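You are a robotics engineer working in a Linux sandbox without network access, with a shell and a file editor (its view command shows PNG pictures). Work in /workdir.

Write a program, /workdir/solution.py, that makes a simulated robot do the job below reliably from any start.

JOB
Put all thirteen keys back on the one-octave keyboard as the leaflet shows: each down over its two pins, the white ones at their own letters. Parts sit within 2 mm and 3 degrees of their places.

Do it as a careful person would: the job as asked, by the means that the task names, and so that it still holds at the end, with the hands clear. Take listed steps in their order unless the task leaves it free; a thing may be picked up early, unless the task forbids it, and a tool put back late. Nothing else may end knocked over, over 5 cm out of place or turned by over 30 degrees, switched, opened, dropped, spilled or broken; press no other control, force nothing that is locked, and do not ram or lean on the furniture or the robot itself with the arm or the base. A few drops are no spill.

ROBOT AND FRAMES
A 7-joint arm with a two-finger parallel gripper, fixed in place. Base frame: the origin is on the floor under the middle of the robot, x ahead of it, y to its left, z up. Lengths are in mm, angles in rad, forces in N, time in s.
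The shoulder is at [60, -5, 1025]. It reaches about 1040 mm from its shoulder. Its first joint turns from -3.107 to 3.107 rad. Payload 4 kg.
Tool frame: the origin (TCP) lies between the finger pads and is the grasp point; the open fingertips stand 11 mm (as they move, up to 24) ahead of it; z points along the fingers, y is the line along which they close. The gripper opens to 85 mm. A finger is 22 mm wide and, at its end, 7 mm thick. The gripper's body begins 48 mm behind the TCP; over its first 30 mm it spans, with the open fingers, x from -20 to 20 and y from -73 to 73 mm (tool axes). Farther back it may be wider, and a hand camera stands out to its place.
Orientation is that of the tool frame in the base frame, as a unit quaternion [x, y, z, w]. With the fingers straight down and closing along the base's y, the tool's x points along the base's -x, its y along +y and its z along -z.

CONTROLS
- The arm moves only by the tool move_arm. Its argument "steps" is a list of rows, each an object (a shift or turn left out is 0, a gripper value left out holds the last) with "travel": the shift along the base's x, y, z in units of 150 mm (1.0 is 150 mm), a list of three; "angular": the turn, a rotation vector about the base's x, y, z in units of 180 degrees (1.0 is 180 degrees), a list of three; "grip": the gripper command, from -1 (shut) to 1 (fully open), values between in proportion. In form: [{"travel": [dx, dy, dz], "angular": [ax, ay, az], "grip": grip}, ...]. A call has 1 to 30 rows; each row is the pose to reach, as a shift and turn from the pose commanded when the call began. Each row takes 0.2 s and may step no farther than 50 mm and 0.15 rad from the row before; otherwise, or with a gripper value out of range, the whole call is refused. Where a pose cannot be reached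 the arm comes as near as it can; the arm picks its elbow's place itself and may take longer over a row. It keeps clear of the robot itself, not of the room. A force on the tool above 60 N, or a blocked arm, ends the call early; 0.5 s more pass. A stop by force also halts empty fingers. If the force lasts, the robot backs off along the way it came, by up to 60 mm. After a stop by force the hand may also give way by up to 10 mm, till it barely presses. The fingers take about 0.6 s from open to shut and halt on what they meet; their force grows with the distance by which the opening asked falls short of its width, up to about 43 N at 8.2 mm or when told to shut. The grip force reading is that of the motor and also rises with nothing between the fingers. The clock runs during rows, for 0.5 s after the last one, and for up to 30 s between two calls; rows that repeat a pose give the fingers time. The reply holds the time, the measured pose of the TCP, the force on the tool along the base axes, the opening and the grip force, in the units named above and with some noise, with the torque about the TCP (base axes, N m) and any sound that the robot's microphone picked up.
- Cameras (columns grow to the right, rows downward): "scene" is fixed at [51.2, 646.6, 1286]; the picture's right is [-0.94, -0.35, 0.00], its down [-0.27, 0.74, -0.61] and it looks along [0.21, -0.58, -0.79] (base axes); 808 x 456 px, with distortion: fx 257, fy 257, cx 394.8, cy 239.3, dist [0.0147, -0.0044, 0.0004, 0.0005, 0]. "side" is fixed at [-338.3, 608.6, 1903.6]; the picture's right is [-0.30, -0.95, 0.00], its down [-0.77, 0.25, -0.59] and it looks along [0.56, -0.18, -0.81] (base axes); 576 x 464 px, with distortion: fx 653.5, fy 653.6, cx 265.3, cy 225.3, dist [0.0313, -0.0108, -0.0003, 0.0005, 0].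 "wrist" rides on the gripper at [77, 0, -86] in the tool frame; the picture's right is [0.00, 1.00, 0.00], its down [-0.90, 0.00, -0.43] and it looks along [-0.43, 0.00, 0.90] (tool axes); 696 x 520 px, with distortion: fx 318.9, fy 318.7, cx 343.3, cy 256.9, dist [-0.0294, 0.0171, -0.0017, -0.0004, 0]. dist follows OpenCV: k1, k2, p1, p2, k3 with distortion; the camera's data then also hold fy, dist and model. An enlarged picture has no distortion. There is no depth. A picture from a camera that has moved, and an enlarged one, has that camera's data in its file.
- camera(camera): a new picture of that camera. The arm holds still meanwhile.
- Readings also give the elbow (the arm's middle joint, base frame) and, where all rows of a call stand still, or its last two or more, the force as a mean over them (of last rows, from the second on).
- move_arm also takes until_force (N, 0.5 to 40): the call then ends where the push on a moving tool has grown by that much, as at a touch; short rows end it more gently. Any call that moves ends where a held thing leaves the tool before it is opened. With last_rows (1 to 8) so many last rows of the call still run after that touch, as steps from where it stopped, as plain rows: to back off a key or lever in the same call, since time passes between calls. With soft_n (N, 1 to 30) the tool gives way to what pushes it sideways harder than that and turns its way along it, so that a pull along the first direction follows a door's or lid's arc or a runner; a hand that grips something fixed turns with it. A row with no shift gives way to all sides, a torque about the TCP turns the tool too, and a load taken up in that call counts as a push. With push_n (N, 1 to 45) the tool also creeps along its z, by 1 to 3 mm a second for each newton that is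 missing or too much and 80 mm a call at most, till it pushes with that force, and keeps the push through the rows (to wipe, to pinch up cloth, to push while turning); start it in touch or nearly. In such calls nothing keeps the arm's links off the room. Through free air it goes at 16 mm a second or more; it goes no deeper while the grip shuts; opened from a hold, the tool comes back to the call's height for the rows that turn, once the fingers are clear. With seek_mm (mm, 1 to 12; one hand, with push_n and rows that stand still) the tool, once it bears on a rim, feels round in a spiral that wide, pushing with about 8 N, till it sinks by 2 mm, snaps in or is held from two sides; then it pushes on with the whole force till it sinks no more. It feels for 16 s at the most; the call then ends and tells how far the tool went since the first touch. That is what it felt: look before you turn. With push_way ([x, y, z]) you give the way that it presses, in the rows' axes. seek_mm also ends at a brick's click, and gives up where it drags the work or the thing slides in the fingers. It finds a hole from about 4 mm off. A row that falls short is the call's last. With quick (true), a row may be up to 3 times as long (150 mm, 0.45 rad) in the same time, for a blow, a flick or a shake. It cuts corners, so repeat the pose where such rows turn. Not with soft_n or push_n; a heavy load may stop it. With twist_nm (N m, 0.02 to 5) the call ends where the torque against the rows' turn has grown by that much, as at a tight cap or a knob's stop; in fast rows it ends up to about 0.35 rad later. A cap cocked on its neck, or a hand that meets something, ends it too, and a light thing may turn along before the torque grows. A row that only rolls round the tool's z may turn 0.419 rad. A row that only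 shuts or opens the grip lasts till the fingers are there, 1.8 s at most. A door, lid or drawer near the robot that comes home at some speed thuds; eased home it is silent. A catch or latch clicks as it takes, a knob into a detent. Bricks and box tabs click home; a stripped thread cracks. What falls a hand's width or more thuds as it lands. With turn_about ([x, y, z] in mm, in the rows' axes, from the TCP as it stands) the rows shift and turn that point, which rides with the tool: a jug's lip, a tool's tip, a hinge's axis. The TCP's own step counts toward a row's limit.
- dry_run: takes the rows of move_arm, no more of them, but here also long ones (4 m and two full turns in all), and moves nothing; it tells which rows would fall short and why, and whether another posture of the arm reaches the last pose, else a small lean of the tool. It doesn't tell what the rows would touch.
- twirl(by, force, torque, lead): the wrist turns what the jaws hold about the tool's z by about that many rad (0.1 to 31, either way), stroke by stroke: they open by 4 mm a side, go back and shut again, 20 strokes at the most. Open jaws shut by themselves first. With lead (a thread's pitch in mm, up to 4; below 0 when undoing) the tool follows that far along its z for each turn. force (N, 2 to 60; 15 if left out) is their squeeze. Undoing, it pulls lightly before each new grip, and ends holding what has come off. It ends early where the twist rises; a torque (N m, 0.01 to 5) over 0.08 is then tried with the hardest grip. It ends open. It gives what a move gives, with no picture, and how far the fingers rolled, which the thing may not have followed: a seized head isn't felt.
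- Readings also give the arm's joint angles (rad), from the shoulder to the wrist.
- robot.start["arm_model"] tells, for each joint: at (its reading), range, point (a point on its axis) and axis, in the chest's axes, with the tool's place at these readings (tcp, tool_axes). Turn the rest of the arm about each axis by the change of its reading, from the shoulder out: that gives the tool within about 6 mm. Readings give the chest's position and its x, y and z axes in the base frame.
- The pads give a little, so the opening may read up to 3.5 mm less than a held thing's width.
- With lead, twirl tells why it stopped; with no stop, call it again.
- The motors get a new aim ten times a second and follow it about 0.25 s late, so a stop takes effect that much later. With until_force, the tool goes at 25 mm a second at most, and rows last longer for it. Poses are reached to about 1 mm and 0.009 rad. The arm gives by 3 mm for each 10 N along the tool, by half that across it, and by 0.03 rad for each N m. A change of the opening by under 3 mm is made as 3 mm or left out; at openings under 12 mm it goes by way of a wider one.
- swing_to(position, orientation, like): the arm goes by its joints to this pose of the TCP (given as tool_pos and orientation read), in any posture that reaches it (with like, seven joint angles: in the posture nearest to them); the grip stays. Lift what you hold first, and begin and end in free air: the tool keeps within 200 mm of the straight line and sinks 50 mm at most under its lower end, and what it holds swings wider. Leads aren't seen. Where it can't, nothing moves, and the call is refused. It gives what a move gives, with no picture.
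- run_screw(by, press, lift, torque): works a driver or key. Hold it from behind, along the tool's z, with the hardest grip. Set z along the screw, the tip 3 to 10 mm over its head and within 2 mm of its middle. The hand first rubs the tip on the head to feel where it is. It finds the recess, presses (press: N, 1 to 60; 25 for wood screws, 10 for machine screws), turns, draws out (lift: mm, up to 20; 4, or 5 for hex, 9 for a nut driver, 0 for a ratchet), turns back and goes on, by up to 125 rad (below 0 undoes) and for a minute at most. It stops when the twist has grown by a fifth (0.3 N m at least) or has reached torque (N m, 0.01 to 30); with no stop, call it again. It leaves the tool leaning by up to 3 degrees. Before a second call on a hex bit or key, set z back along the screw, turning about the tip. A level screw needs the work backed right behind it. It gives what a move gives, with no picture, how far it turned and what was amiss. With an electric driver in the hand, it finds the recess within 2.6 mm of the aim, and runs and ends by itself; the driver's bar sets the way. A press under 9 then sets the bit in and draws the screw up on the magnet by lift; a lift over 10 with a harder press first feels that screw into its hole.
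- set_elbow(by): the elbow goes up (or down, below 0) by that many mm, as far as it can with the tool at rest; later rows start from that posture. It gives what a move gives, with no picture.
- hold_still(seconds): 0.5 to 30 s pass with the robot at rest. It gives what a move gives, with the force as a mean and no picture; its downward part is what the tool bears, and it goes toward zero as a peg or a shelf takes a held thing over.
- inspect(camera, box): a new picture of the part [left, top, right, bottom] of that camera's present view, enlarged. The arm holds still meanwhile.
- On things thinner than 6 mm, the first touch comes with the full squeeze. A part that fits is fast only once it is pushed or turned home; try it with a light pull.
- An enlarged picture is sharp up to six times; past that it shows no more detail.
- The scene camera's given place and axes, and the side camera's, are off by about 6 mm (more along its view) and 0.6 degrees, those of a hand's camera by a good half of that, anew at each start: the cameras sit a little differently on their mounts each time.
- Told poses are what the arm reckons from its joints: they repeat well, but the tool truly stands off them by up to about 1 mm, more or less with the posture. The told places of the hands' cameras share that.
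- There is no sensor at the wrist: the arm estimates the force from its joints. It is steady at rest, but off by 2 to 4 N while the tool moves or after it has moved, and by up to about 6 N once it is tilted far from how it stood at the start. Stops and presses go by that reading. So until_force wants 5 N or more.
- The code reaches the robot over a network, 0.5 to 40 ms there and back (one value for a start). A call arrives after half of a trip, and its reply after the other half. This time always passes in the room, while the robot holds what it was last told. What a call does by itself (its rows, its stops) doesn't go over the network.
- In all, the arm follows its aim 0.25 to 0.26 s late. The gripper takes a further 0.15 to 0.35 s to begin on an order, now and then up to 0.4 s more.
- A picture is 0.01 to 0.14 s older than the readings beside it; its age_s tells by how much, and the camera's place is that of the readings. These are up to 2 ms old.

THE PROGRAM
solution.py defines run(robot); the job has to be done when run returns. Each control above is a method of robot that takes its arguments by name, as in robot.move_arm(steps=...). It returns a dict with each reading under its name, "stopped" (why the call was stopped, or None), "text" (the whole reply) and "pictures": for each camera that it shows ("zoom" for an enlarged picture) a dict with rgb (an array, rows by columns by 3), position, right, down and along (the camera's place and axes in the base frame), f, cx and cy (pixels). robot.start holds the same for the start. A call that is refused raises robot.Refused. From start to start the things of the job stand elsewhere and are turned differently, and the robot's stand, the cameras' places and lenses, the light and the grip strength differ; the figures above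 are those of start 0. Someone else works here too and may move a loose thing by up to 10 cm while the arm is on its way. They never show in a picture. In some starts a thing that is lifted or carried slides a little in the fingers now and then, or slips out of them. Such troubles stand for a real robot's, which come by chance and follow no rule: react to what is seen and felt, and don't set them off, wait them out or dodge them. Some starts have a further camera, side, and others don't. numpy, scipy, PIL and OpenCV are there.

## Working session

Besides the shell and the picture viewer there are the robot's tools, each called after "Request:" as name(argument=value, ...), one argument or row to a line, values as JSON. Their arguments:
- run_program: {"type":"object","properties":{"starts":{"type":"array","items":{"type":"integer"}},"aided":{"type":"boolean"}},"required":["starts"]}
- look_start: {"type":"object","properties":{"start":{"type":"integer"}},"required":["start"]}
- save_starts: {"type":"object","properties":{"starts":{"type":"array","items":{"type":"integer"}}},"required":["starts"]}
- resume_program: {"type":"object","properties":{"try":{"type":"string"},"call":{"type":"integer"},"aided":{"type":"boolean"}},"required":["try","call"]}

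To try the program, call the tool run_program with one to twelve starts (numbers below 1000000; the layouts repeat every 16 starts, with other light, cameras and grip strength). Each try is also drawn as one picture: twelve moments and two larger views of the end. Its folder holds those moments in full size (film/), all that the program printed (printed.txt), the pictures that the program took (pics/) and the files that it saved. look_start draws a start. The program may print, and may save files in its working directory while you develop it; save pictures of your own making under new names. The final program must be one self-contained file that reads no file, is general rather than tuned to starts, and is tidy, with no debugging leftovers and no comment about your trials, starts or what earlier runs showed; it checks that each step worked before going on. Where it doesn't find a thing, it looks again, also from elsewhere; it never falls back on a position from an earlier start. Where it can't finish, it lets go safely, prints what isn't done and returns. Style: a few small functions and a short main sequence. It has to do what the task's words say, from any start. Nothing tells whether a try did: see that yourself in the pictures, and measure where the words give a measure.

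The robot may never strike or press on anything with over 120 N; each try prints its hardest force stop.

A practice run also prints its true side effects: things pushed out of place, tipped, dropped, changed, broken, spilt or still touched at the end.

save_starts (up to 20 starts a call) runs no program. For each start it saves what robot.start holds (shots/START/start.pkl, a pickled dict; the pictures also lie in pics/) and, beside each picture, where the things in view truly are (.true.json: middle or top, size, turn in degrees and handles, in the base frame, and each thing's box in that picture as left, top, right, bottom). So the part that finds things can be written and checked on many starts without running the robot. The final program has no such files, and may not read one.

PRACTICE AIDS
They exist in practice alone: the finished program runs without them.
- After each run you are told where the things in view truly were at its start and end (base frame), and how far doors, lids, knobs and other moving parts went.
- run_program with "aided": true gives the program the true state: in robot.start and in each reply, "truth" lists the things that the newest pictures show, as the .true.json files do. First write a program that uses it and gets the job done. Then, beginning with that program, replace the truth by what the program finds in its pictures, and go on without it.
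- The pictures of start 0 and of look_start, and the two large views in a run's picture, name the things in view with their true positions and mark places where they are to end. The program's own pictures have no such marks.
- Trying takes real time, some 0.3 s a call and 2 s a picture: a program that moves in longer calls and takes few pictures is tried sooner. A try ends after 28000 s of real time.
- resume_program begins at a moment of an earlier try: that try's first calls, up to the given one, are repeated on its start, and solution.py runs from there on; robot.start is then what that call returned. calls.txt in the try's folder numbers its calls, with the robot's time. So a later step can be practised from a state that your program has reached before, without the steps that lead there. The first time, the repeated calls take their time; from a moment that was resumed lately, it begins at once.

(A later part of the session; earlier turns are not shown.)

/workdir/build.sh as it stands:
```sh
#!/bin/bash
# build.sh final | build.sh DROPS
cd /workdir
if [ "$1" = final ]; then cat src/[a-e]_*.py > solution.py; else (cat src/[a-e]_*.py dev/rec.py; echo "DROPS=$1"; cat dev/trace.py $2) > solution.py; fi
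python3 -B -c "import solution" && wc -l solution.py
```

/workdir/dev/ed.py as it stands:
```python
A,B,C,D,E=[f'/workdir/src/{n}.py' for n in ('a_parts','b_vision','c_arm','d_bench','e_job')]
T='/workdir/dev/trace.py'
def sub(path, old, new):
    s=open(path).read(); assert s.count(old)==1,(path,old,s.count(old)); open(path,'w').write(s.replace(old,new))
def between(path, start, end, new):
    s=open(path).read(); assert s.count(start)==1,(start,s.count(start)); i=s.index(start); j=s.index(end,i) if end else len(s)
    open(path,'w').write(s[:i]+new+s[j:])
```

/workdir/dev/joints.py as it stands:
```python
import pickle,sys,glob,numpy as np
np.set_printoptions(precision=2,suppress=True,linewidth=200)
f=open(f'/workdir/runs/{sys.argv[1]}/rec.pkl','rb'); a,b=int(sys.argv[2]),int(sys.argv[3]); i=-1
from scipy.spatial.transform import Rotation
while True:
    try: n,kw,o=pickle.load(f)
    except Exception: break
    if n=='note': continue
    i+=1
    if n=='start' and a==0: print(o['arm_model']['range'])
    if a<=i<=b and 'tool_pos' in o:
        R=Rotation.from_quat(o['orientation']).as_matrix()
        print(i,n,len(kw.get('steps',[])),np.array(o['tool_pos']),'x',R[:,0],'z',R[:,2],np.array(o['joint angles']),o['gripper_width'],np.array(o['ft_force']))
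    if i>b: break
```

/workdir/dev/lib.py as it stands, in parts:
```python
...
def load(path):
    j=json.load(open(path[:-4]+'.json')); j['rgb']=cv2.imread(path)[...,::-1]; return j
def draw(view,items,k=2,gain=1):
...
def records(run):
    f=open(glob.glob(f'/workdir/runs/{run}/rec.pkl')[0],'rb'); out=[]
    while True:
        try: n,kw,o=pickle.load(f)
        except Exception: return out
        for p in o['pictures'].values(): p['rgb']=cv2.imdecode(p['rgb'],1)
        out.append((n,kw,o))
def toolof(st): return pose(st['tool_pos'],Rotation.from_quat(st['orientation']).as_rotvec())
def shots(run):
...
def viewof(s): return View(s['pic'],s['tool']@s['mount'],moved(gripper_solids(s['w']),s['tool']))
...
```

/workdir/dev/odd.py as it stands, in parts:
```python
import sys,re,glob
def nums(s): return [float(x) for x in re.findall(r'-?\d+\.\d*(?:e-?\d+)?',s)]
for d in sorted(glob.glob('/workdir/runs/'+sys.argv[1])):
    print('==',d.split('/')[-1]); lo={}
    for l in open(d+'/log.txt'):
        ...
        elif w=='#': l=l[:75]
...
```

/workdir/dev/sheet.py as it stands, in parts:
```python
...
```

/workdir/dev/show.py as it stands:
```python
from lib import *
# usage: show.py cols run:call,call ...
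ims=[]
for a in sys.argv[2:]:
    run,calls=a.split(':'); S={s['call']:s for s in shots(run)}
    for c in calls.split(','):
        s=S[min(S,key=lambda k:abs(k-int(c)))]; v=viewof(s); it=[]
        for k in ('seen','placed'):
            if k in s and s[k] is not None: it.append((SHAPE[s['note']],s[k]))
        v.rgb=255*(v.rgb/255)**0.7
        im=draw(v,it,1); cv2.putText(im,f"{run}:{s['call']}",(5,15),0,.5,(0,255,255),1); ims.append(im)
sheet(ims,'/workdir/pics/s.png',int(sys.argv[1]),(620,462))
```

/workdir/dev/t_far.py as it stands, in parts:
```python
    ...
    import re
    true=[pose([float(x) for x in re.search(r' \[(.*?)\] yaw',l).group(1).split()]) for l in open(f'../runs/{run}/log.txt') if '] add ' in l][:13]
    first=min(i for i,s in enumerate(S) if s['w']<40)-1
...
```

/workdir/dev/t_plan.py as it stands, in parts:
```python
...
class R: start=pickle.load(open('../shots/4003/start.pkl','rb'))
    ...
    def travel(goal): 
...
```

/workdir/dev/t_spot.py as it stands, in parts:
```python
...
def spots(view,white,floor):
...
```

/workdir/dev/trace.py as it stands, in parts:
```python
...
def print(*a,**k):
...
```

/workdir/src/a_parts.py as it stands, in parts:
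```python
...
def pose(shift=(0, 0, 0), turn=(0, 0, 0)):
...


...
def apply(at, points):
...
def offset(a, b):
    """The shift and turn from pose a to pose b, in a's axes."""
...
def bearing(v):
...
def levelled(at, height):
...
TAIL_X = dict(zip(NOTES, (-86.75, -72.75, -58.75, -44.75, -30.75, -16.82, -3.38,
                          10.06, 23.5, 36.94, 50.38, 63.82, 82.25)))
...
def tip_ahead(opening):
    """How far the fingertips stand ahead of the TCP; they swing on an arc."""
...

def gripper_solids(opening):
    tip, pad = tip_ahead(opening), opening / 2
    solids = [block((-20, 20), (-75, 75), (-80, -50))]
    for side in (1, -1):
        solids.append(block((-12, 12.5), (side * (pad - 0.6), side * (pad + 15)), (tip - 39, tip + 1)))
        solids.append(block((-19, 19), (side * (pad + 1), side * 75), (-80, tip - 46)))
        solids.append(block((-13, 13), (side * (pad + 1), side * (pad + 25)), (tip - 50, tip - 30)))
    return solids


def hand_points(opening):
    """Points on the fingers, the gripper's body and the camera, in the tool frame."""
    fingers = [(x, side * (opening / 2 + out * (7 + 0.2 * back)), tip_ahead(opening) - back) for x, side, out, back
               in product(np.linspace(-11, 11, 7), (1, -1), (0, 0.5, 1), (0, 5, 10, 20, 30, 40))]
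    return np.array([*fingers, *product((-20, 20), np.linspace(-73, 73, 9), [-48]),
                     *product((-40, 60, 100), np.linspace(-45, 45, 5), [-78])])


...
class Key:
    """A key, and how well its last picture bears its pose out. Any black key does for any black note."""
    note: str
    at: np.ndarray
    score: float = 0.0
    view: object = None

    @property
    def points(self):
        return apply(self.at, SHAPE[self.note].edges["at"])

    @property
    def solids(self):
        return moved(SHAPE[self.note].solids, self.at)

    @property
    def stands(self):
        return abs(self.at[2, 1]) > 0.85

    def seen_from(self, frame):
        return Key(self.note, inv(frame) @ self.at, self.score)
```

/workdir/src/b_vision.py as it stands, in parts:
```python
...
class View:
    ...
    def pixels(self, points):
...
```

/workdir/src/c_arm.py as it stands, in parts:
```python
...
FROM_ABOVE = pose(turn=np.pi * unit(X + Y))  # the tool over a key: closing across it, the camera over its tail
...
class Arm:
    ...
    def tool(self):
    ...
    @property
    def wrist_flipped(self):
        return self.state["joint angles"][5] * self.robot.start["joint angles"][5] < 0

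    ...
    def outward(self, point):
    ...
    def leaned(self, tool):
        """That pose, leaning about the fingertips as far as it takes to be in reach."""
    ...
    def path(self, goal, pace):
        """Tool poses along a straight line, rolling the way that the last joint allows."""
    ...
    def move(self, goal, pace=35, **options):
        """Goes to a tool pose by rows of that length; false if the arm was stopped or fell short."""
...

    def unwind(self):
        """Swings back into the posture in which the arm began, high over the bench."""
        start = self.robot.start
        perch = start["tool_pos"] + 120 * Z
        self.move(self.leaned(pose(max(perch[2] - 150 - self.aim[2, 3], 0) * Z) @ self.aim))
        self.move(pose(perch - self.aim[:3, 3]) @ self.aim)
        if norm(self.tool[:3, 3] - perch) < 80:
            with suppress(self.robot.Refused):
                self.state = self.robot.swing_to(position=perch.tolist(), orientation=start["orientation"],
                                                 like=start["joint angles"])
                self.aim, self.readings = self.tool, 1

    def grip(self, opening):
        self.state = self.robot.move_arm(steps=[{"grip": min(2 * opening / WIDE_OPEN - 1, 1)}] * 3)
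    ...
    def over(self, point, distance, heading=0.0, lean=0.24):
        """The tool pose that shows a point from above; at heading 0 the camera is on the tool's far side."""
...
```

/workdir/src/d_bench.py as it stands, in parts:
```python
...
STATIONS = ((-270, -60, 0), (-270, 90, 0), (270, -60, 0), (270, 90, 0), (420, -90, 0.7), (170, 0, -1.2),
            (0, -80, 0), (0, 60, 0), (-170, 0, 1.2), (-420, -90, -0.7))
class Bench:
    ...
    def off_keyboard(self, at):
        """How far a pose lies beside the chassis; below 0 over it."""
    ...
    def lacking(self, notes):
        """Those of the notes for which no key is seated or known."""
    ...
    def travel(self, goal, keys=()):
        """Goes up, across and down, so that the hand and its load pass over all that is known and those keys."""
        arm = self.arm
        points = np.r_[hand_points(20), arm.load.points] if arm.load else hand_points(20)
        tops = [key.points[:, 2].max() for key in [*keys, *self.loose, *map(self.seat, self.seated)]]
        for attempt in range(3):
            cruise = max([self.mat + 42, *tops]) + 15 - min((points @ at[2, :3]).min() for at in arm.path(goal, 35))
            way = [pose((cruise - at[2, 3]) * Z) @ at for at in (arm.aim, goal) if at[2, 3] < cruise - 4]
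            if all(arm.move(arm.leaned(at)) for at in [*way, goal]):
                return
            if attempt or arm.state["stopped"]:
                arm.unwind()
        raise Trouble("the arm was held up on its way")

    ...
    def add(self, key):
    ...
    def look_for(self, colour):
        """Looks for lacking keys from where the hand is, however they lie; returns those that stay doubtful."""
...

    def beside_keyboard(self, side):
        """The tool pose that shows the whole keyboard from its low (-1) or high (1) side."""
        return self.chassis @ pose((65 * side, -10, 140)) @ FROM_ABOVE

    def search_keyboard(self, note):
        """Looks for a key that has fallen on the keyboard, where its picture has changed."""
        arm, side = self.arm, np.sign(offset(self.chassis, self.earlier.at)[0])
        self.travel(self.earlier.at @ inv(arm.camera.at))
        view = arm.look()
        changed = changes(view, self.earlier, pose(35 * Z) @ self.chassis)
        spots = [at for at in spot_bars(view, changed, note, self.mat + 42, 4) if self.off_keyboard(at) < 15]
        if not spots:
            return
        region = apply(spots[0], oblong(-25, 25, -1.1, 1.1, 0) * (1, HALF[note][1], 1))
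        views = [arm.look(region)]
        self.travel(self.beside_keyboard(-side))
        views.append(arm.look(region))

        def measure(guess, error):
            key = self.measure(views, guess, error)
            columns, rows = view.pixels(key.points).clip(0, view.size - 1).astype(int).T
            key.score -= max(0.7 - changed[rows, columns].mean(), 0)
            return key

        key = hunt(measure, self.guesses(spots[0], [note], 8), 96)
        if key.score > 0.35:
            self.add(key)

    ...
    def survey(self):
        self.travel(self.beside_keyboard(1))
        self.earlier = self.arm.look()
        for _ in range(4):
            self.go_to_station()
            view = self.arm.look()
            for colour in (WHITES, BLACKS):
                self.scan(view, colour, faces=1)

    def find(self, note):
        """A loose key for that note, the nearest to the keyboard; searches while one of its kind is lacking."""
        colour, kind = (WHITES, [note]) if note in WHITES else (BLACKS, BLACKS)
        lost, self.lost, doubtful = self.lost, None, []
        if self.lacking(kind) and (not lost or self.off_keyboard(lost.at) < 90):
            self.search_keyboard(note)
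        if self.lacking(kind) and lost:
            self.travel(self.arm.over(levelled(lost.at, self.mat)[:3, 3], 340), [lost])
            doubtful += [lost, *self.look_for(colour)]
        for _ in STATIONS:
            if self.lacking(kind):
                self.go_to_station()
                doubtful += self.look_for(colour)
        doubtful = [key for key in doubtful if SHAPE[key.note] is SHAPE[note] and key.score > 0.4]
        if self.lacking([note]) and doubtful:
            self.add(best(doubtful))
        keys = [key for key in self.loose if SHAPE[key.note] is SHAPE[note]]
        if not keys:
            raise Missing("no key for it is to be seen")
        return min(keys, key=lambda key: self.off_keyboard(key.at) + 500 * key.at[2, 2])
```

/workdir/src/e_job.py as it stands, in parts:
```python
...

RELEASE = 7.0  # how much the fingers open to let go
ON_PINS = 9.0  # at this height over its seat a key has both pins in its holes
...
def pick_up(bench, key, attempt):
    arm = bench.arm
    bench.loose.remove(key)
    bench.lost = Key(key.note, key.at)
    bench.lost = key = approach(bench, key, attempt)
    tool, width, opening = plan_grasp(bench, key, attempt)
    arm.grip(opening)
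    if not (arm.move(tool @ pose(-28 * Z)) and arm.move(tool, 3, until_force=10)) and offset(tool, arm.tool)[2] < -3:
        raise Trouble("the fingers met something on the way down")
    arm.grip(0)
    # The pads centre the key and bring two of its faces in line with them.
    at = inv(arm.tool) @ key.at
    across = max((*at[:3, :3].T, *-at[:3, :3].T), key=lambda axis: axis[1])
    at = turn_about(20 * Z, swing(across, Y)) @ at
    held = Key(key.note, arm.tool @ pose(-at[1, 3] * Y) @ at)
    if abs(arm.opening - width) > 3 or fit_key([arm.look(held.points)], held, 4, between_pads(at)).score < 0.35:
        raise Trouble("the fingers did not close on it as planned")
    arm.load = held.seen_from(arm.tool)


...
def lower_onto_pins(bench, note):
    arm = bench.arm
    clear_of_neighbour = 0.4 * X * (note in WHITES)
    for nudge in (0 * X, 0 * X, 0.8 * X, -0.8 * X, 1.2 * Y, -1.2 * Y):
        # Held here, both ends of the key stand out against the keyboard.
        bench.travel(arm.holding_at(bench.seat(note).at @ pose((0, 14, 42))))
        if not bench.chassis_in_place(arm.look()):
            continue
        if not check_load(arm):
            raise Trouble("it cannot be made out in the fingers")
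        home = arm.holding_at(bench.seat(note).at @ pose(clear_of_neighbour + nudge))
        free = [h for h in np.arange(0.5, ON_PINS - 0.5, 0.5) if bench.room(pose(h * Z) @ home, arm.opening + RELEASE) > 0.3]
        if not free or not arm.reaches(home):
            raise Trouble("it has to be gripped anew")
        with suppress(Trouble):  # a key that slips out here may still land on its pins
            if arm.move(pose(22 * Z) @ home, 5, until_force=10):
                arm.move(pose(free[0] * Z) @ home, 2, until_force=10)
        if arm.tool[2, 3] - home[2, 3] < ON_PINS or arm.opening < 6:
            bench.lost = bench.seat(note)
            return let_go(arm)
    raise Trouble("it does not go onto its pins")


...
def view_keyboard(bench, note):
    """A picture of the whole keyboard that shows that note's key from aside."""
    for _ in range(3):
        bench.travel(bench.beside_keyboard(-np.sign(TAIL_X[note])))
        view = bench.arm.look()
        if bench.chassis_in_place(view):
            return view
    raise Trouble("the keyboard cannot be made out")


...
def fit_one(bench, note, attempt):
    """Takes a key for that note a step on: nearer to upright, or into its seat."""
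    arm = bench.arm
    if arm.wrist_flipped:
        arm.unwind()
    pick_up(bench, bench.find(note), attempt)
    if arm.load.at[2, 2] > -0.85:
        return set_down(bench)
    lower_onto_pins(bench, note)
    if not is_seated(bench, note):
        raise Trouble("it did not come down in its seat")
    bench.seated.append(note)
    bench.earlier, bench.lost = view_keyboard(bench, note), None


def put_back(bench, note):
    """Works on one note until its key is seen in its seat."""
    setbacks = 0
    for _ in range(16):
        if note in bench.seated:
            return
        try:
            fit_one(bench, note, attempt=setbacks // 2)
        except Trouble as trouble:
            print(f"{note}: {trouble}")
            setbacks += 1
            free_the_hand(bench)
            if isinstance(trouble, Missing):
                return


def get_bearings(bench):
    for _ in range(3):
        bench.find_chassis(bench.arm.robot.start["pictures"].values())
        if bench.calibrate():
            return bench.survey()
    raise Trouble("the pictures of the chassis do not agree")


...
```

```bash
cd /workdir; cut -c1-260 runs/016_start5051/log.txt; cd dev; python3 joints.py 016_start5051 0 16 | cut -c1-170; cd ..; python3 dev/odd.py '016*' | head -120
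```

```text
[2] sight 0.82 [394.9 351.3 738.7] yaw 20.5 pitch -0.1 roll -0.1
[4] sight 0.9 [392.9 354.4 740. ] yaw 20.5 pitch 0.1 roll 0.1
[5]    # move_arm ['out of reach, approached as far as the arm can: row 6 (row 6: joint 1 at its end (1 is at the shoulder); short by 3.0 mm and 0.105 rad)']
[6]    # move_arm ['out of reach, approached as far as the arm can: row 1 (row 1: joint 1 at its end (1 is at the shoulder); short by 3.0 mm and 0.105 rad)']
[9] UNWIND [ 3.06 -0.91  1.66  1.84  1.05  1.25 -0.12] [ 2.3  -0.5   1.64  1.09  0.54  1.96  2.7 ]
[10]    # move_arm ['out of reach, approached as far as the arm can: row 16 (row 16: joint 1 at its end (1 is at the shoulder); short by 19.0 mm and 0.087 rad)']
[13] UNWIND [ 3.06 -0.95  1.56  1.69  0.96  1.5  -0.55] [ 2.3  -0.5   1.63  1.09  0.54  1.96  2.71]
[13] PRINT Stopped: the arm was held up on its way
[16] PRINT Not done: C, D, E, F, G, A, B, high C, C#, D#, F#, G#, A#
[[-3.05433, 3.05433], [-2.19911, 2.19911], [-3.05433, 3.05433], [0.03491, 2.53073], [-3.05433, 3.05433], [-2.04204, 2.04204], [-3.05433, 3.05433]]
0 start 0 [ 459.9   -9.7 1090.3] x [-1.  0.  0.] z [ 0.  0. -1.] [ 2.2  -0.75  1.37  1.5   0.74  1.76  2.4 ] 85.2 [0. 0. 0.]
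1 move_arm 18 [ 322.1  303.  1059.8] x [0.63 0.74 0.24] z [ 0.16  0.18 -0.97] [ 2.74 -0.11  1.82  1.81  0.14  1.06 -0.1 ] 85.2 [-1.  -0.1  0.5]
3 move_arm 12 [386.4 307.2 903.1] x [-0.68  0.74  0.02] z [ 0.17  0.18 -0.97] [ 3.02 -0.65  1.91  2.01  0.94  0.84  0.73] 85.2 [-1.8  0.5  0.4]
5 move_arm 12 [384.6 321.  913.3] x [-0.03  0.99  0.1 ] z [ 0.09  0.1  -0.99] [ 3.06 -0.92  1.65  1.85  1.05  1.26 -0.1 ] 85.2 [-0.7 -0.9 -1.7]
6 move_arm 7 [385.3 321.3 913.1] x [-0.   1.   0.1] z [ 0.09  0.1  -0.99] [ 3.06 -0.91  1.66  1.84  1.05  1.25 -0.12] 85.2 [-1.7 -0.4 -0.6]
7 move_arm 6 [ 384.9  321.4 1061.3] x [-0.01  1.    0.1 ] z [ 0.09  0.1  -0.99] [ 3.03 -0.74  1.49  1.54  0.83  1.55  0.07] 85.2 [-1.9 -0.4 -1.1]
8 move_arm 12 [ 459.7  -10.  1210.5] x [-0.   1.   0.1] z [ 0.09  0.1  -0.99] [ 2.15 -0.61  1.3   1.19  0.63  1.91  1.  ] 85.2 [ 0.8 -0.8 -0.2]
9 swing_to 0 [ 460.1   -9.2 1209.9] x [-1.    0.01 -0.  ] z [ 0.  0. -1.] [ 2.3  -0.5   1.64  1.09  0.54  1.96  2.7 ] 85.2 [-0.3  0.2 -0.6]
10 move_arm 18 [388.6 301.3 951.3] x [0.5  0.87 0.01] z [-0.    0.01 -1.  ] [ 3.06 -0.95  1.56  1.69  0.96  1.5  -0.55] 85.2 [-0.1 -1.7 -0.4]
11 move_arm 5 [ 388.5  301.2 1061.3] x [0.5  0.87 0.01] z [ 0.    0.01 -1.  ] [ 3.06 -0.76  1.55  1.45  0.76  1.66 -0.37] 85.2 [-1.1  0.2  0.1]
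12 move_arm 12 [ 459.6  -10.6 1210.8] x [0.5  0.87 0.01] z [-0.    0.01 -1.  ] [ 2.29 -0.53  1.56  1.09  0.58  1.98  0.57] 85.2 [ 0.1 -0.5 -1.4]
13 swing_to 0 [ 459.8   -9.9 1210.3] x [-1.  0.  0.] z [ 0.  0. -1.] [ 2.3  -0.5   1.63  1.09  0.54  1.96  2.71] 85.2 [-0.9 -0.7 -1.4]
14 move_arm 3 [ 459.8   -9.8 1210.4] x [-1.  0.  0.] z [ 0.  0. -1.] [ 2.3  -0.5   1.63  1.09  0.54  1.96  2.71] 85.2 [-0.9 -0.7 -1.4]
15 move_arm 6 [ 459.4   -9.4 1256. ] x [-1.  0.  0.] z [ 0.  0. -1.] [ 2.51 -0.38  2.07  0.87  0.37  2.05  2.92] 85.2 [-0.1 -0.8 -2.7]
16 move_arm 3 [ 459.5   -9.6 1255.8] x [-1.  0.  0.] z [ 0.  0. -1.] [ 2.5  -0.38  2.07  0.87  0.37  2.05  2.92] 85.2 [-0.3 -0.8 -2.6]
== 016_start5000
[12] rms 0.65 [-0.04 0.2 -0.2 ]
[361] PRINT All thirteen keys are in their seats.
  min {'rms': 0.65, 'add': 0.85, 'hover': 0.8, 'picked': 0.76, 'grip': 36.7, 'chassis': 0.73, 'held': 0.8, 'placed': 0.77}
== 016_start5017
[364] PRINT All thirteen keys are in their seats.
  min {'rms': 0.23, 'add': 0.89, 'hover': 0.82, 'picked': 0.78, 'grip': 33.4, 'chassis': 0.78, 'held': 0.77, 'placed': 0.79}
== 016_start5034
[304] # move_arm ['stopped in row 7: the held thing left the tool; the c
[304] PRINT A#: it slipped out of the fingers
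[307] SEARCH KEYBOARD
[312] hunt 96 A# 0.48 [477.3 546. 785.8] y-43.7 p-0.9 r26.3 14.9s
[312] add A# 0.48 [477.3 546. 785.8] y-43.7 p-0.9 r26.3
[319] hover A# 0.59 [463.1 553.1 761.6] y-43.0 p-2.8 r1.1
[322] # move_arm ["stopped in row 10: the force on the tool changed by a
[322] PRINT A#: the fingers met something on the way down
[325] SEARCH KEYBOARD
[330] hunt 96 A# 0.57 [461.9 552.2 761.2] y-44.9 p0.4 r-0.2 13.6s
[330] add A# 0.57 [461.9 552.2 761.2] y-44.9 p0.4 r-0.2
[335] # move_arm ["stopped in row 9: the force on the tool changed by as
[335] PRINT A#: the fingers met something on the way down
[338] SEARCH KEYBOARD
[343] hunt 96 A# 0.49 [465.8 544.1 774.3] y-55.3 p26.5 r-11.6 14.8s
[343] add A# 0.49 [465.8 544.1 774.3] y-55.3 p26.5 r-11.6
[351] # move_arm ["stopped in row 9: the force on the tool changed by as
[351] PRINT A#: the fingers met something on the way down
[354] SEARCH KEYBOARD
[359] hunt 96 A# 0.44 [468.9 543. 786. ] y-64.9 p40.2 r-175.0 13.8s
[359] add A# 0.44 [468.9 543. 786. ] y-64.9 p40.2 r-175.0
[362] PRINT A#: it is no longer where it was seen
[365] SEARCH KEYBOARD
[370] hunt 96 A# 0.43 [474. 541.9 784.6] y-49.9 p24.2 r24.0 14.0s
[370] add A# 0.43 [474. 541.9 784.6] y-49.9 p24.2 r24.0
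[383] PRINT A#: the fingers met something on the way down
[386] SEARCH KEYBOARD
[392] hunt 96 A# 0.42 [465.9 544.2 778. ] y-53.3 p30.4 r-9.5 13.6s
[392] add A# 0.42 [465.9 544.2 778. ] y-53.3 p30.4 r-9.5
[401] # move_arm ["stopped in row 9: the force on the tool changed by as
[401] PRINT A#: the fingers met something on the way down
[404] SEARCH KEYBOARD
[409] hunt 96 A# 0.42 [464.5 546.7 777.5] y-56.1 p30.0 r3.2 16.3s
[409] add A# 0.42 [464.5 546.7 777.5] y-56.1 p30.0 r3.2
[416] # move_arm ["stopped in row 9: the force on the tool changed by as
[416] PRINT A#: the fingers met something on the way down
[419] SEARCH KEYBOARD
[424] hunt 96 A# 0.44 [468.8 541.2 779.6] y-58.1 p32.9 r16.8 16.4s
[424] add A# 0.44 [468.8 541.2 779.6] y-58.1 p32.9 r16.8
[426] PRINT A#: it is no longer where it was seen
[429] SEARCH KEYBOARD
[434] hunt 96 A# 0.49 [463.3 548.1 768.2] y-51.3 p17.5 r-5.2 15.4s
[434] add A# 0.49 [463.3 548.1 768.2] y-51.3 p17.5 r-5.2
[498] PRINT All thirteen keys are in their seats.
  min {'rms': 0.27, 'add': 0.42, 'hover': 0.59, 'picked': 0.86, 'grip': 33.7, 'chassis': 0.78, 'held': 0.84, 'placed': 0.78}
== 016_start5051
[5] # move_arm ['out of reach, approached as far as the arm can: row 6 (
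[6] # move_arm ['out of reach, approached as far as the arm can: row 1 (
[9] UNWIND [ 3.06 -0.91 1.66 1.84 1.05 1.25 -0.12] [ 2.3 -0.5 1.64 1.09 0.54 1.96 2.7 ]
[10] # move_arm ['out of reach, approached as far as the arm can: row 16
[13] UNWIND [ 3.06 -0.95 1.56 1.69 0.96 1.5 -0.55] [ 2.3 -0.5 1.63 1.09 0.54 1.96 2.71]
[13] PRINT Stopped: the arm was held up on its way
[16] PRINT Not done: C, D, E, F, G, A, B, high C, C#, D#, F#, G#, A#
  min {}
== 016_start5068
[357] PRINT All thirteen keys are in their seats.
  min {'rms': 0.4, 'add': 0.9, 'hover': 0.85, 'picked': 0.83, 'grip': 26.9, 'chassis': 0.77, 'held': 0.85, 'placed': 0.84}
== 016_start5085
[359] PRINT All thirteen keys are in their seats.
  min {'rms': 0.32, 'add': 0.93, 'hover': 0.88, 'picked': 0.85, 'grip': 21.5, 'chassis': 0.79, 'held': 0.9, 'placed': 0.83}
```

```bash
cd /workdir/dev; python3 show.py 3 016_start5034:309,312,319,332,348,441; awk -F'[][]' '$2>=300 && $2<=352' ../runs/016_start5034/log.txt | cut -c1-200; python3 joints.py 016_start5034 319 323 | cut -c1-170;  python3 - <<'EOF'
import pickle,glob,numpy as np
np.set_printoptions(precision=2,suppress=True,linewidth=200)
for f in sorted(glob.glob('/workdir/shots/*/start.pkl')):
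    s=pickle.load(open(f,'rb')); print(f.split('/')[3],np.array(s['tool_pos']).round(),np.array(s['joint angles']))
EOF
```

```text
[302] picked 11.6 33.8 0.93 [-0.05 -0.29  0.84  0.11 -0.07 -0.21]
[304]    # move_arm ['stopped in row 7: the held thing left the tool; the commanded pose is now the measured one']
[304] PRINT A#: it slipped out of the fingers
[307] SEARCH KEYBOARD
[312]   hunt 96 A# 0.48 [477.3 546.  785.8] yaw -43.7 pitch -0.9 roll 26.3 14.9s
[312] add A# 0.48 [477.3 546.  785.8] yaw -43.7 pitch -0.9 roll 26.3
[314]   recognise 1 A# 0.43 [481.7 551.5 782.2] yaw -48.6 pitch 3.5 roll 24.2
[316]   recognise 1 A# 0.52 [480.7 546.2 789.3] yaw -40.2 pitch -3.7 roll -148.9
[319]   recognise 1 A# 0.59 [459.8 550.6 756. ] yaw -30.1 pitch -15.2 roll -152.3
[319] hover A# 0.59 [463.1 553.1 761.6] yaw -43.0 pitch -2.8 roll 1.1
[322]    # move_arm ["stopped in row 10: the force on the tool changed by as much as was asked; the commanded pose now lies on the row's line, as far along as the tool got"]
[322] PRINT A#: the fingers met something on the way down
[325] SEARCH KEYBOARD
[330]   hunt 96 A# 0.57 [461.9 552.2 761.2] yaw -44.9 pitch 0.4 roll -0.2 13.6s
[330] add A# 0.57 [461.9 552.2 761.2] yaw -44.9 pitch 0.4 roll -0.2
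[332]   recognise 1 A# 0.91 [461.2 552.2 762.1] yaw -44.6 pitch 0.1 roll 0.0
[332] hover A# 0.89 [460.8 551.8 760.8] yaw -44.6 pitch -0.0 roll -0.0
[335]    # move_arm ["stopped in row 9: the force on the tool changed by as much as was asked; the commanded pose now lies on the row's line, as far along as the tool got"]
[335] PRINT A#: the fingers met something on the way down
[338] SEARCH KEYBOARD
[343]   hunt 96 A# 0.49 [465.8 544.1 774.3] yaw -55.3 pitch 26.5 roll -11.6 14.8s
[343] add A# 0.49 [465.8 544.1 774.3] yaw -55.3 pitch 26.5 roll -11.6
[345]   recognise 1 A# 0.38 [461.3 555.5 772.9] yaw -45.6 pitch 28.1 roll -22.7
[348]   recognise 1 A# 0.88 [462.  552.5 762.7] yaw -44.6 pitch 1.0 roll -0.0
[348] hover A# 0.94 [461.3 551.8 760.9] yaw -44.6 pitch 0.0 roll -0.0
[351]    # move_arm ["stopped in row 9: the force on the tool changed by as much as was asked; the commanded pose now lies on the row's line, as far along as the tool got"]
[351] PRINT A#: the fingers met something on the way down
320 move_arm 3 [502.2 505.8 828.3] x [ 0.63  0.78 -0.02] z [-0.52  0.4  -0.76] [ 0.47  1.36 -0.52  0.46 -0.17  1.57  0.26] 18.0 [ 0.1 -0.3  0.9]
321 move_arm 6 [465.  554.9 813.7] x [ 0.68  0.73 -0.05] z [-0.05 -0.02 -1.  ] [ 0.88  1.21 -0.19  0.54  0.15  1.45 -0.15] 18.0 [ 0.2 -1.1  1.3]
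322 move_arm 11 [464.5 554.3 799. ] x [ 0.68  0.73 -0.04] z [-0.04 -0.02 -1.  ] [ 0.88  1.21 -0.18  0.59  0.15  1.39 -0.16] 18.0 [-0.6  1.   2.9]
323 move_arm 3 [464.3 554.6 799. ] x [ 0.68  0.73 -0.04] z [-0.04 -0.02 -1.  ] [ 0.88  1.21 -0.19  0.59  0.15  1.39 -0.16] 24.8 [-0.7  1.4  3.1]
0 [ 416.  196. 1051.] [ 0.04  0.3  -0.63  1.55  0.18  1.35  2.46]
1 [ 419.  188. 1069.] [ 0.04  0.28 -0.59  1.5   0.16  1.41  2.5 ]
10 [ 283.  362. 1051.] [ 0.98  0.29 -0.04  1.5   0.01  1.35  2.12]
1015 [335. 315. 999.] [ 0.83  0.31 -0.03  1.65  0.01  1.19  2.28]
11 [ 453.   80. 1061.] [-0.57  0.42 -1.14  1.53  0.39  1.44  2.55]
12 [ 460.   19. 1029.] [-0.72  0.45 -1.13  1.61  0.41  1.34  2.68]
13 [ 139.  350. 1085.] [ 1.33  0.11 -0.02  1.61  0.    1.41  1.8 ]
14 [ 244.  437. 1004.] [ 1.15  0.43 -0.03  1.45  0.01  1.26  1.96]
15 [ 428.   75. 1063.] [-0.7   0.42 -1.3   1.6   0.41  1.44  2.51]
2 [ 398.  231. 1101.] [ 0.27  0.26 -0.45  1.41  0.11  1.5   2.44]
2001 [ 199.  373. 1050.] [ 1.2   0.22 -0.02  1.59  0.    1.33  1.93]
3 [ 127.  417. 1055.] [ 1.37  0.28 -0.05  1.5   0.02  1.36  1.72]
3002 [ 457.   56. 1042.] [-0.62  0.43 -1.12  1.58  0.4   1.38  2.61]
4 [ 538.  -48. 1006.] [ 0.39  0.51  0.8   1.44 -0.37  1.34 -2.71]
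4003 [ 148.  435. 1024.] [ 1.34  0.35 -0.04  1.51  0.01  1.29  1.76]
5 [ 251.  386. 1006.] [1.11 0.33 0.   1.59 0.   1.22 2.03]
6 [ 382.  219. 1090.] [ 0.28  0.21 -0.4   1.5   0.08  1.45  2.46]
7 [ 338.  310. 1078.] [ 0.82  0.25 -0.02  1.46  0.01  1.43  2.3 ]
8 [ 443.  123. 1012.] [-0.25  0.35 -0.76  1.65  0.25  1.24  2.58]
9 [ 314.  314. 1078.] [0.89 0.22 0.   1.5  0.   1.42 2.25]
```

View /workdir/pics/s.png

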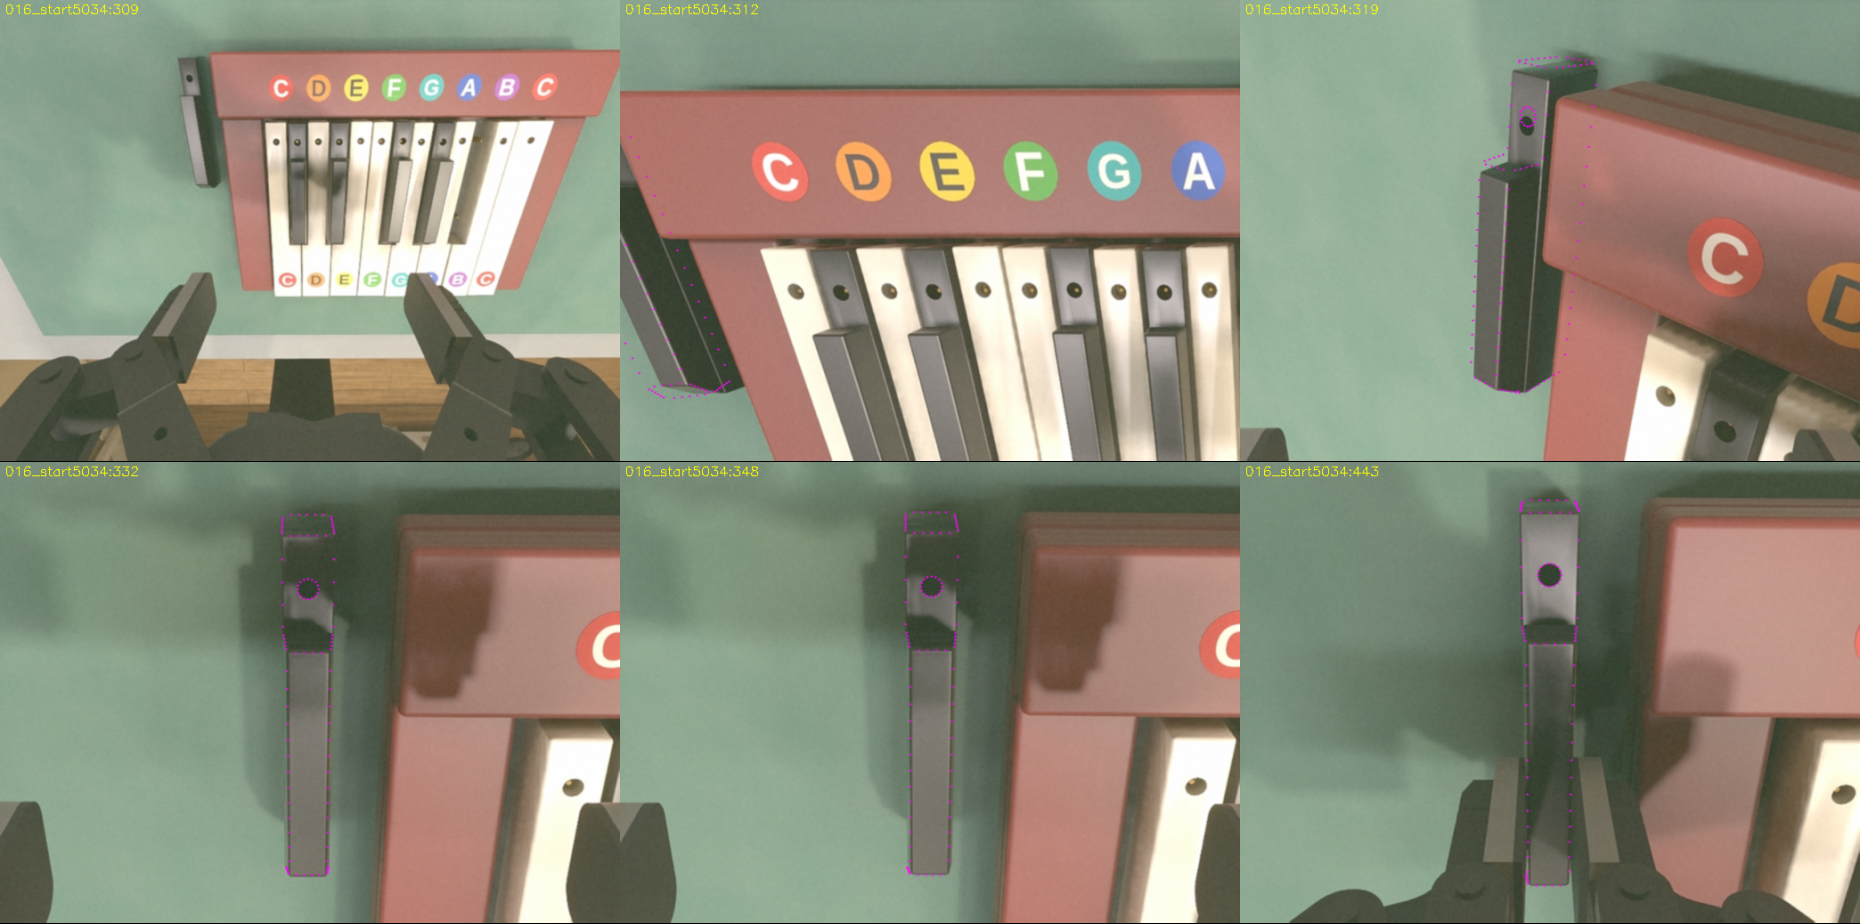

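```bash
cd /workdir/dev; python3 - <<'EOF'
from lib import *
R=[r for r in records('016_start5034')]; ch=[kw['chassis'] for n,kw,o in R if n=='note' and 'mount' in kw][0]
R=[r for r in R if r[0]!='note']
for i in (321,322,334,335,350,351,381,382,383,400,401,415,416,440,441,442):
    n,kw,o=R[i]
    if 'tool_pos' in o:
        t=inv(ch)@toolof(o); print(i,n,len(kw.get('steps',[])),'tip',apply(t,tip_ahead(o['gripper_width'])*Z),'z',t[:3,2],o['gripper_width'],ch[:3,:3].T@o['ft_force'],ch[:3,:3].T@o['moment'],o['stopped'] and o['stopped'][:30])
print(apply(inv(ch),(461,551.8,761)))
print(R[335][2]['text'])
EOF
python3 -c "
import cv2
im=cv2.imread('/workdir/runs/016_start5034/film.png'); print(im.shape)"; ls ../runs/016_start5034/film | head -20
```

```text
321 move_arm 6 tip [-144.04   49.75   43.84] z [-0.02 -0.05 -1.  ] 18.0 [ 0.92 -0.64  1.3 ] [-0.06  0.1   0.16] None
322 move_arm 11 tip [-143.9    49.16   29.13] z [-0.02 -0.04 -1.  ] 18.0 [-1.13  0.28  2.9 ] [-0.07 -0.08  0.03] stopped in row 10: the force o
334 move_arm 2 tip [-144.1    53.45   42.7 ] z [ 0. -0. -1.] 17.6 [-1.42  0.85  0.4 ] [-0.12 -0.12  0.09] None
335 move_arm 11 tip [-144.48   53.71   28.7 ] z [ 0. -0. -1.] 17.6 [-1.2   0.35  3.3 ] [-0.2  -0.2   0.12] stopped in row 9: the force on
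350 move_arm 2 tip [-143.58   53.89   42.4 ] z [-0. -0. -1.] 17.6 [-0.14  1.41  0.6 ] [-0.3   0.03  0.1 ] None
351 move_arm 11 tip [-144.11   54.3    28.6 ] z [ 0. -0. -1.] 17.6 [-0.21 -0.21  3.  ] [-0.2  -0.04  0.17] stopped in row 9: the force on
381 move_arm 3 tip [-143.39   39.43   65.79] z [ 0.   -0.01 -1.  ] 17.2 [-1.63  0.78  1.3 ] [-0.27 -0.25  0.01] None
382 move_arm 2 tip [-144.16   38.4    43.49] z [-0.  0. -1.] 17.2 [0.71 0.85 2.7 ] [-0.37 -0.02 -0.02] None
383 move_arm 11 tip [-144.34   38.84   20.09] z [-0.  0. -1.] 17.2 [-0.63 -1.77 10.2 ] [-0.29 -0.15  0.02] None
400 move_arm 2 tip [-144.72   62.52   43.4 ] z [-0. -0. -1.] 17.6 [-0.57  1.98  0.7 ] [-0.37 -0.06  0.04] None
401 move_arm 11 tip [-144.23   62.3    28.5 ] z [-0. -0. -1.] 17.6 [-0.64  0.64  2.1 ] [-0.37 -0.18  0.  ] stopped in row 9: the force on
415 move_arm 2 tip [-144.78   62.02   43.11] z [ 0.  0. -1.] 18.0 [-1.56  0.42  2.2 ] [-0.25 -0.32  0.06] None
416 move_arm 11 tip [-144.53   62.36   28.61] z [ 0.  0. -1.] 18.0 [-0.42  0.57  2.9 ] [-0.33 -0.05  0.09] stopped in row 9: the force on
440 move_arm 2 tip [-144.09   25.98   43.11] z [ 0.  0. -1.] 18.0 [-0.21  0.07  1.2 ] [-0.28 -0.1   0.1 ] None
441 move_arm 11 tip [-144.16   26.99   20.11] z [ 0.  0. -1.] 18.0 [ 0.92 -1.63  8.8 ] [-0.49 -0.05  0.08] None
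442 move_arm 3 tip [-143.99   27.85   19.53] z [-0.    0.01 -1.  ] 11.2 [ 0.14 -0.28  8.1 ] [-0.24 -0.18  0.11] None
[-144.19   45.94   15.23]
clock: 449.2
tool_pos: [466.3, 557.6, 798.6]
orientation: [0.922, 0.387, -0.001, 0.002]
ft_force: [-0.6, 1.1, 3.3]
moment: [-0.28, 0.0, 0.12]
gripper_width: 17.6
finger_force: 0.2
joint angles: [0.897, 1.178, -0.155, 0.656, 0.152, 1.319, -0.199]
elbow: [307.0, 300.3, 1186.9]
joints allow a turn about the tool's z of: [3.142, -3.491]
chest position: [-0.1, -0.2, 1024.8]
chest axes: [[1.0, 0.0, 0.0], [0.0, 1.0, 0.0], [0.0, 0.0, 1.0]]
stopped in row 9: the force on the tool changed by as much as was asked; the commanded pose now lies on the row's line, as far along as the tool got
(1000, 1280, 3)
00_0s.png
01_28s.png
02_65s.png
03_88s.png
04_114s.png
05_145s.png
06_203s.png
07_252s.png
08_313s.png
09_407s.png
10_611s.png
11_718s.png
```

```bash
cd /workdir/dev; cat > t_rel.py <<'EOF'
from lib import *
import re
run=sys.argv[1]
R=[r for r in records(run)]; ch=[kw['chassis'] for n,kw,o in R if n=='note' and 'mount' in kw][0]
R=[r for r in R if r[0]!='note']
for l in open(f'../runs/{run}/log.txt'):
    if 'let go' in l:
        i=int(l[1:l.index(']')]); s=''
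        for j in (i,i+1,i+2):
            o=R[j][2]; t=inv(ch)@toolof(o); s+=f" {apply(t,24*Z)[[0,2]].round(1)} w{o['gripper_width']} F{(ch[:3,:3].T@o['ft_force']).round(1)} |"
        print(i,re.sub(' +',' ',s))
EOF
python3 t_rel.py 016_start5017; python3 - <<'EOF'
import sys; sys.path.insert(0,'/workdir/dev')
from lib import *
S={s['call']:s for s in shots('016_start5034')}
s=S[443]; v=viewof(s); v.rgb=255*(v.rgb/255)**0.45
im=draw(v,[],3)
for back in (0,5,10,15,20):
    for x in (11,7):
        for out in (0,7,10,14.5):
            u=v.pixels(apply(s['tool'],(x,-(5.6+out),tip_ahead(11.2)-back)))*3+1
            cv2.circle(im,tuple(u.astype(int)),3,(255,0,255) if x==11 else (0,255,255),-1)
cv2.imwrite('/workdir/pics/s.png',im[900:,500:1600])
EOF
```

```text
61  [-86.8 28.2] w13.7 F[ 0.1 0.4 -0.9] | [-86.8 28.2] w20.4 F[ 0.1 0.4 -1.1] | [-86.7 72.8] w20.4 F[-0.9 0.3 -0.4] |
82  [-58.6 27.6] w13.7 F[-0.7 -1.4 0.3] | [-57.4 27.7] w19.9 F[ 2.6 -0.2 0.3] | [-58.3 72.4] w20.4 F[-1.3 -0.7 0.4] |
103  [-31. 27.8] w13.7 F[ 0.7 -0.7 0.8] | [-29.3 27. ] w19.9 F[1.3 0.4 2.8] | [-30.7 71.6] w20.4 F[-1.4 0.2 -0.9] |
124  [-16.8 38.3] w12.3 F[-0.3 1.1 -1.7] | [-16.8 38.4] w19.3 F[-0.4 0.9 -1.5] | [-16.2 83.6] w19.3 F[-0.5 0.9 -1.2] |
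145  [10.2 27.3] w12.3 F[-0.3 -0.3 -0.5] | [11.1 27.8] w18.8 F[2.1 0.8 1.3] | [10. 72.6] w19.3 F[-0.6 0.4 0.9] |
166  [36.7 27. ] w12.3 F[-1.3 0.3 0. ] | [37.9 27.6] w18.8 F[ 1.6 -0.1 1.7] | [37.3 73. ] w19.3 F[-0.6 0.6 -1. ] |
187  [64. 26.9] w12.3 F[-0.3 1. -0.4] | [65.1 26.7] w18.8 F[ 2.7 0.3 -0.2] | [64. 72.2] w19.3 F[-0.9 1.6 1.2] |
208  [81.9 37.7] w22.4 F[-1.2 -0.3 0.2] | [82. 37.7] w29.1 F[-1.7 0.8 -0.8] | [82.8 83. ] w29.1 F[ 1. -0.5 -1.4] |
229  [-73.2 38.9] w11.5 F[0. 0. 0.5] | [-73.2 39. ] w18.8 F[-1.2 0.1 1. ] | [-73. 84.3] w18.8 F[ 0.6 1.7 -0.8] |
250  [-45.4 38.6] w11.5 F[ 0.7 -0.4 0.3] | [-45.4 38.8] w18.8 F[ 0.7 -0.3 0.4] | [-45.4 83.7] w18.8 F[-1.9 -0.7 0.4] |
271  [-3.5 39.1] w11.5 F[-2.1 -0. 0.2] | [-3.5 39.1] w18.8 F[-2.1 0. 0.2] | [-4.2 84.6] w18.8 F[-0.3 -0.3 0.1] |
293  [23.2 39. ] w11.5 F[-1.6 0.5 -1.2] | [23.2 39.1] w18.8 F[-0.9 0.6 -0.9] | [23.9 83.9] w18.8 F[0. 0.2 0.3] |
316  [48.9 39.3] w11.5 F[-3.8 0.2 -0.6] | [50.2 39.4] w18.8 F[ 0.1 1.1 -0.9] | [49.9 84.1] w18.8 F[-2.1 0.2 1.1] |
```

View /workdir/pics/s.png

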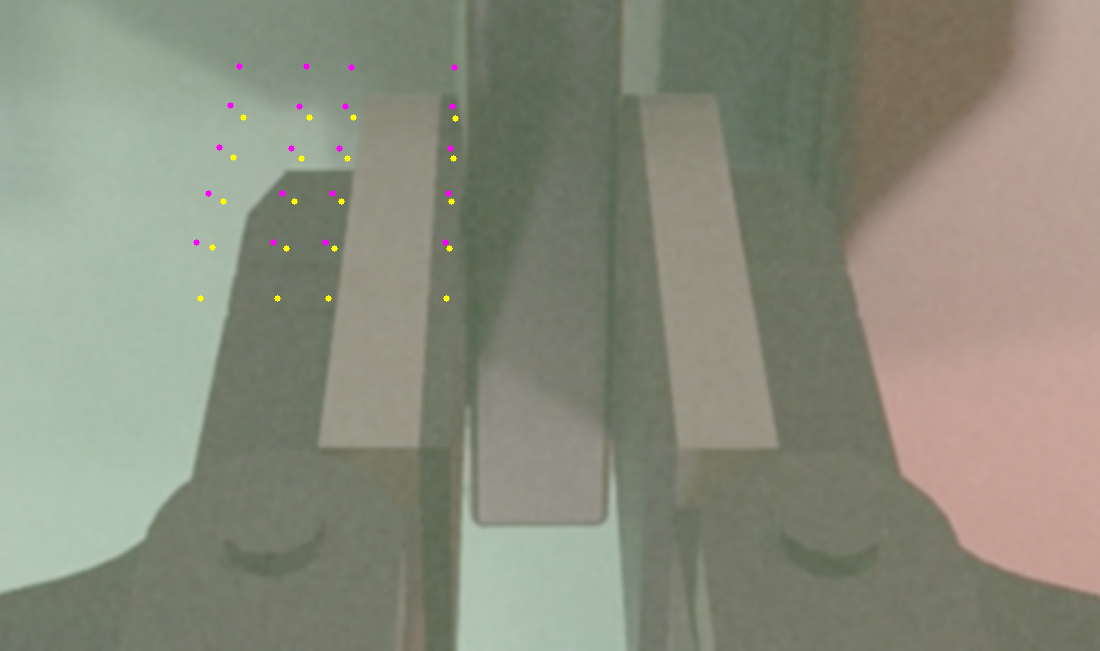

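```bash
cd /workdir; cat > /tmp/e.py <<'EOF'
exec(open('/workdir/dev/ed.py').read())
between(A,'    fingers = [(x, side','                     *product((-40, 60','''    pads = product(np.linspace(-11, 11, 7), (0, 3.5, 7), (0, 5, 10, 20, 30, 40))
    ribs = product(np.linspace(-7.5, 7.5, 5), (10, 12.6), (4, 10, 20, 30, 40))
    fingers = [(x, side * (opening / 2 + out), tip_ahead(opening) - back) for x, out, back in (*pads, *ribs) for side in (1, -1)]
    return np.array([*fingers, *product((-20, 20), np.linspace(-73, 73, 9), [-48]),
''')
sub(E,'RELEASE = 7.0','RELEASE = 4.0')
sub(E,'arm.opening + RELEASE) > 0.3]','arm.opening + RELEASE / 2) > 0.3]')
between(C,'    def wrist_flipped','    @property\n    def load_solids','''    def contorted(self):
        """Whether the shoulder or the wrist is bent over backward."""
        joints = self.state["joint angles"]
        return abs(joints[0] - bearing(self.outward(self.tool[:3, 3]))) > 1.3 and joints[1] < 0 or joints[5] < 0

''')
between(C,'    def unwind','    def grip','''    def unwind(self):
        """Swings into a plain posture with the elbow up, high over the place where the hand began."""
        perch = np.r_[self.robot.start["tool_pos"][:2], self.shoulder[2] + 100]
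        self.move(self.leaned(pose(max(perch[2] - 120 - self.aim[2, 3], 0) * Z) @ self.aim))
        self.move(pose(perch - self.aim[:3, 3]) @ self.aim)
        if norm(self.tool[:3, 3] - perch) < 80:
            turn = bearing(self.outward(perch))
            with suppress(self.robot.Refused):
                self.state = self.robot.swing_to(position=perch.tolist(), orientation=[np.cos(turn / 2), np.sin(turn / 2), 0, 0],
                                                 like=[turn, 0.3, 0, 1.4, 0, 1.45, 0])
                self.aim, self.readings = self.tool, 1

''')
sub(E,'arm.wrist_flipped','arm.contorted')
sub(E,'''def get_bearings(bench):
''','''def get_bearings(bench):
    if bench.arm.contorted:
        bench.arm.unwind()
''')
sub(E,'attempt=setbacks // 2','attempt=setbacks')
sub(E,'    arm.load = held.seen_from(arm.tool)\n','    arm.load, bench.lost = held.seen_from(arm.tool), None\n')
between(D,'        if self.lacking(kind) and (not lost','        for _ in STATIONS','''        if lost and lost.score > 0.6:
            self.add(lost)
        if self.lacking(kind) and lost:
            self.travel(self.arm.over(levelled(lost.at, self.mat)[:3, 3], 340), [lost])
            doubtful += self.look_for(colour)
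        if self.lacking(kind) and (not lost or self.off_keyboard(lost.at) < 90):
            self.search_keyboard(note)
''')
sub(D,'''    def beside_keyboard(self, side):
        """The tool pose that shows the whole keyboard from its low (-1) or high (1) side."""
        return self.chassis @ pose((65 * side, -10, 140)) @ FROM_ABOVE
''','''    def over_keyboard(self, x):
        """A tool pose that shows the whole keyboard, so far aside of its middle."""
        return self.chassis @ pose((x, -10, 140)) @ FROM_ABOVE
''')
sub(D,'''        arm, side = self.arm, np.sign(offset(self.chassis, self.earlier.at)[0])
''','''        arm = self.arm
''')
sub(D,'''        self.travel(self.beside_keyboard(-side))
''','''        here, there = (offset(self.chassis, at)[0] for at in (view.at, spots[0]))
        self.travel(self.over_keyboard(here + np.sign(there - here) * max(abs(there - here) + 30, 120)))
''')
sub(D,'self.beside_keyboard(1)','self.over_keyboard(65)')
sub(E,'bench.beside_keyboard(-np.sign(TAIL_X[note]))','bench.over_keyboard(-65 * np.sign(TAIL_X[note]))')
EOF
python3 /tmp/e.py; ./build.sh 0
```

```text
1299 solution.py
```

Request:
save_starts(
  starts=[6000,6001,6002,6003,6004,6005,6006,6007,6008,6009,6010,6011,6012,6013,6014,6015,6016,6017,6018,6019],
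)

```text
shots/6000: start.pkl, pics/000_scene.true.json, pics/000_wrist.true.json, pics/000_side.true.json
shots/6001: start.pkl, pics/000_scene.true.json, pics/000_wrist.true.json, pics/000_side.true.json
shots/6002: start.pkl, pics/000_scene.true.json, pics/000_wrist.true.json, pics/000_side.true.json
shots/6003: start.pkl, pics/000_scene.true.json, pics/000_wrist.true.json, pics/000_side.true.json
shots/6004: start.pkl, pics/000_scene.true.json, pics/000_wrist.true.json, pics/000_side.true.json
shots/6005: start.pkl, pics/000_scene.true.json, pics/000_wrist.true.json, pics/000_side.true.json
shots/6006: start.pkl, pics/000_scene.true.json, pics/000_wrist.true.json, pics/000_side.true.json
shots/6007: start.pkl, pics/000_scene.true.json, pics/000_wrist.true.json, pics/000_side.true.json
shots/6008: start.pkl, pics/000_scene.true.json, pics/000_wrist.true.json, pics/000_side.true.json
shots/6009: start.pkl, pics/000_scene.true.json, pics/000_wrist.true.json, pics/000_side.true.json
shots/6010: start.pkl, pics/000_scene.true.json, pics/000_wrist.true.json, pics/000_side.true.json
shots/6011: start.pkl, pics/000_scene.true.json, pics/000_wrist.true.json, pics/000_side.true.json
shots/6012: start.pkl, pics/000_scene.true.json, pics/000_wrist.true.json, pics/000_side.true.json
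shots/6013: start.pkl, pics/000_scene.true.json, pics/000_wrist.true.json, pics/000_side.true.json
shots/6014: start.pkl, pics/000_scene.true.json, pics/000_wrist.true.json, pics/000_side.true.json
shots/6015: start.pkl, pics/000_scene.true.json, pics/000_wrist.true.json, pics/000_side.true.json
shots/6016: start.pkl, pics/000_scene.true.json, pics/000_wrist.true.json, pics/000_side.true.json
shots/6017: start.pkl, pics/000_scene.true.json, pics/000_wrist.true.json, pics/000_side.true.json
shots/6018: start.pkl, pics/000_scene.true.json, pics/000_wrist.true.json, pics/000_side.true.json
shots/6019: start.pkl, pics/000_scene.true.json, pics/000_wrist.true.json, pics/000_side.true.json
```

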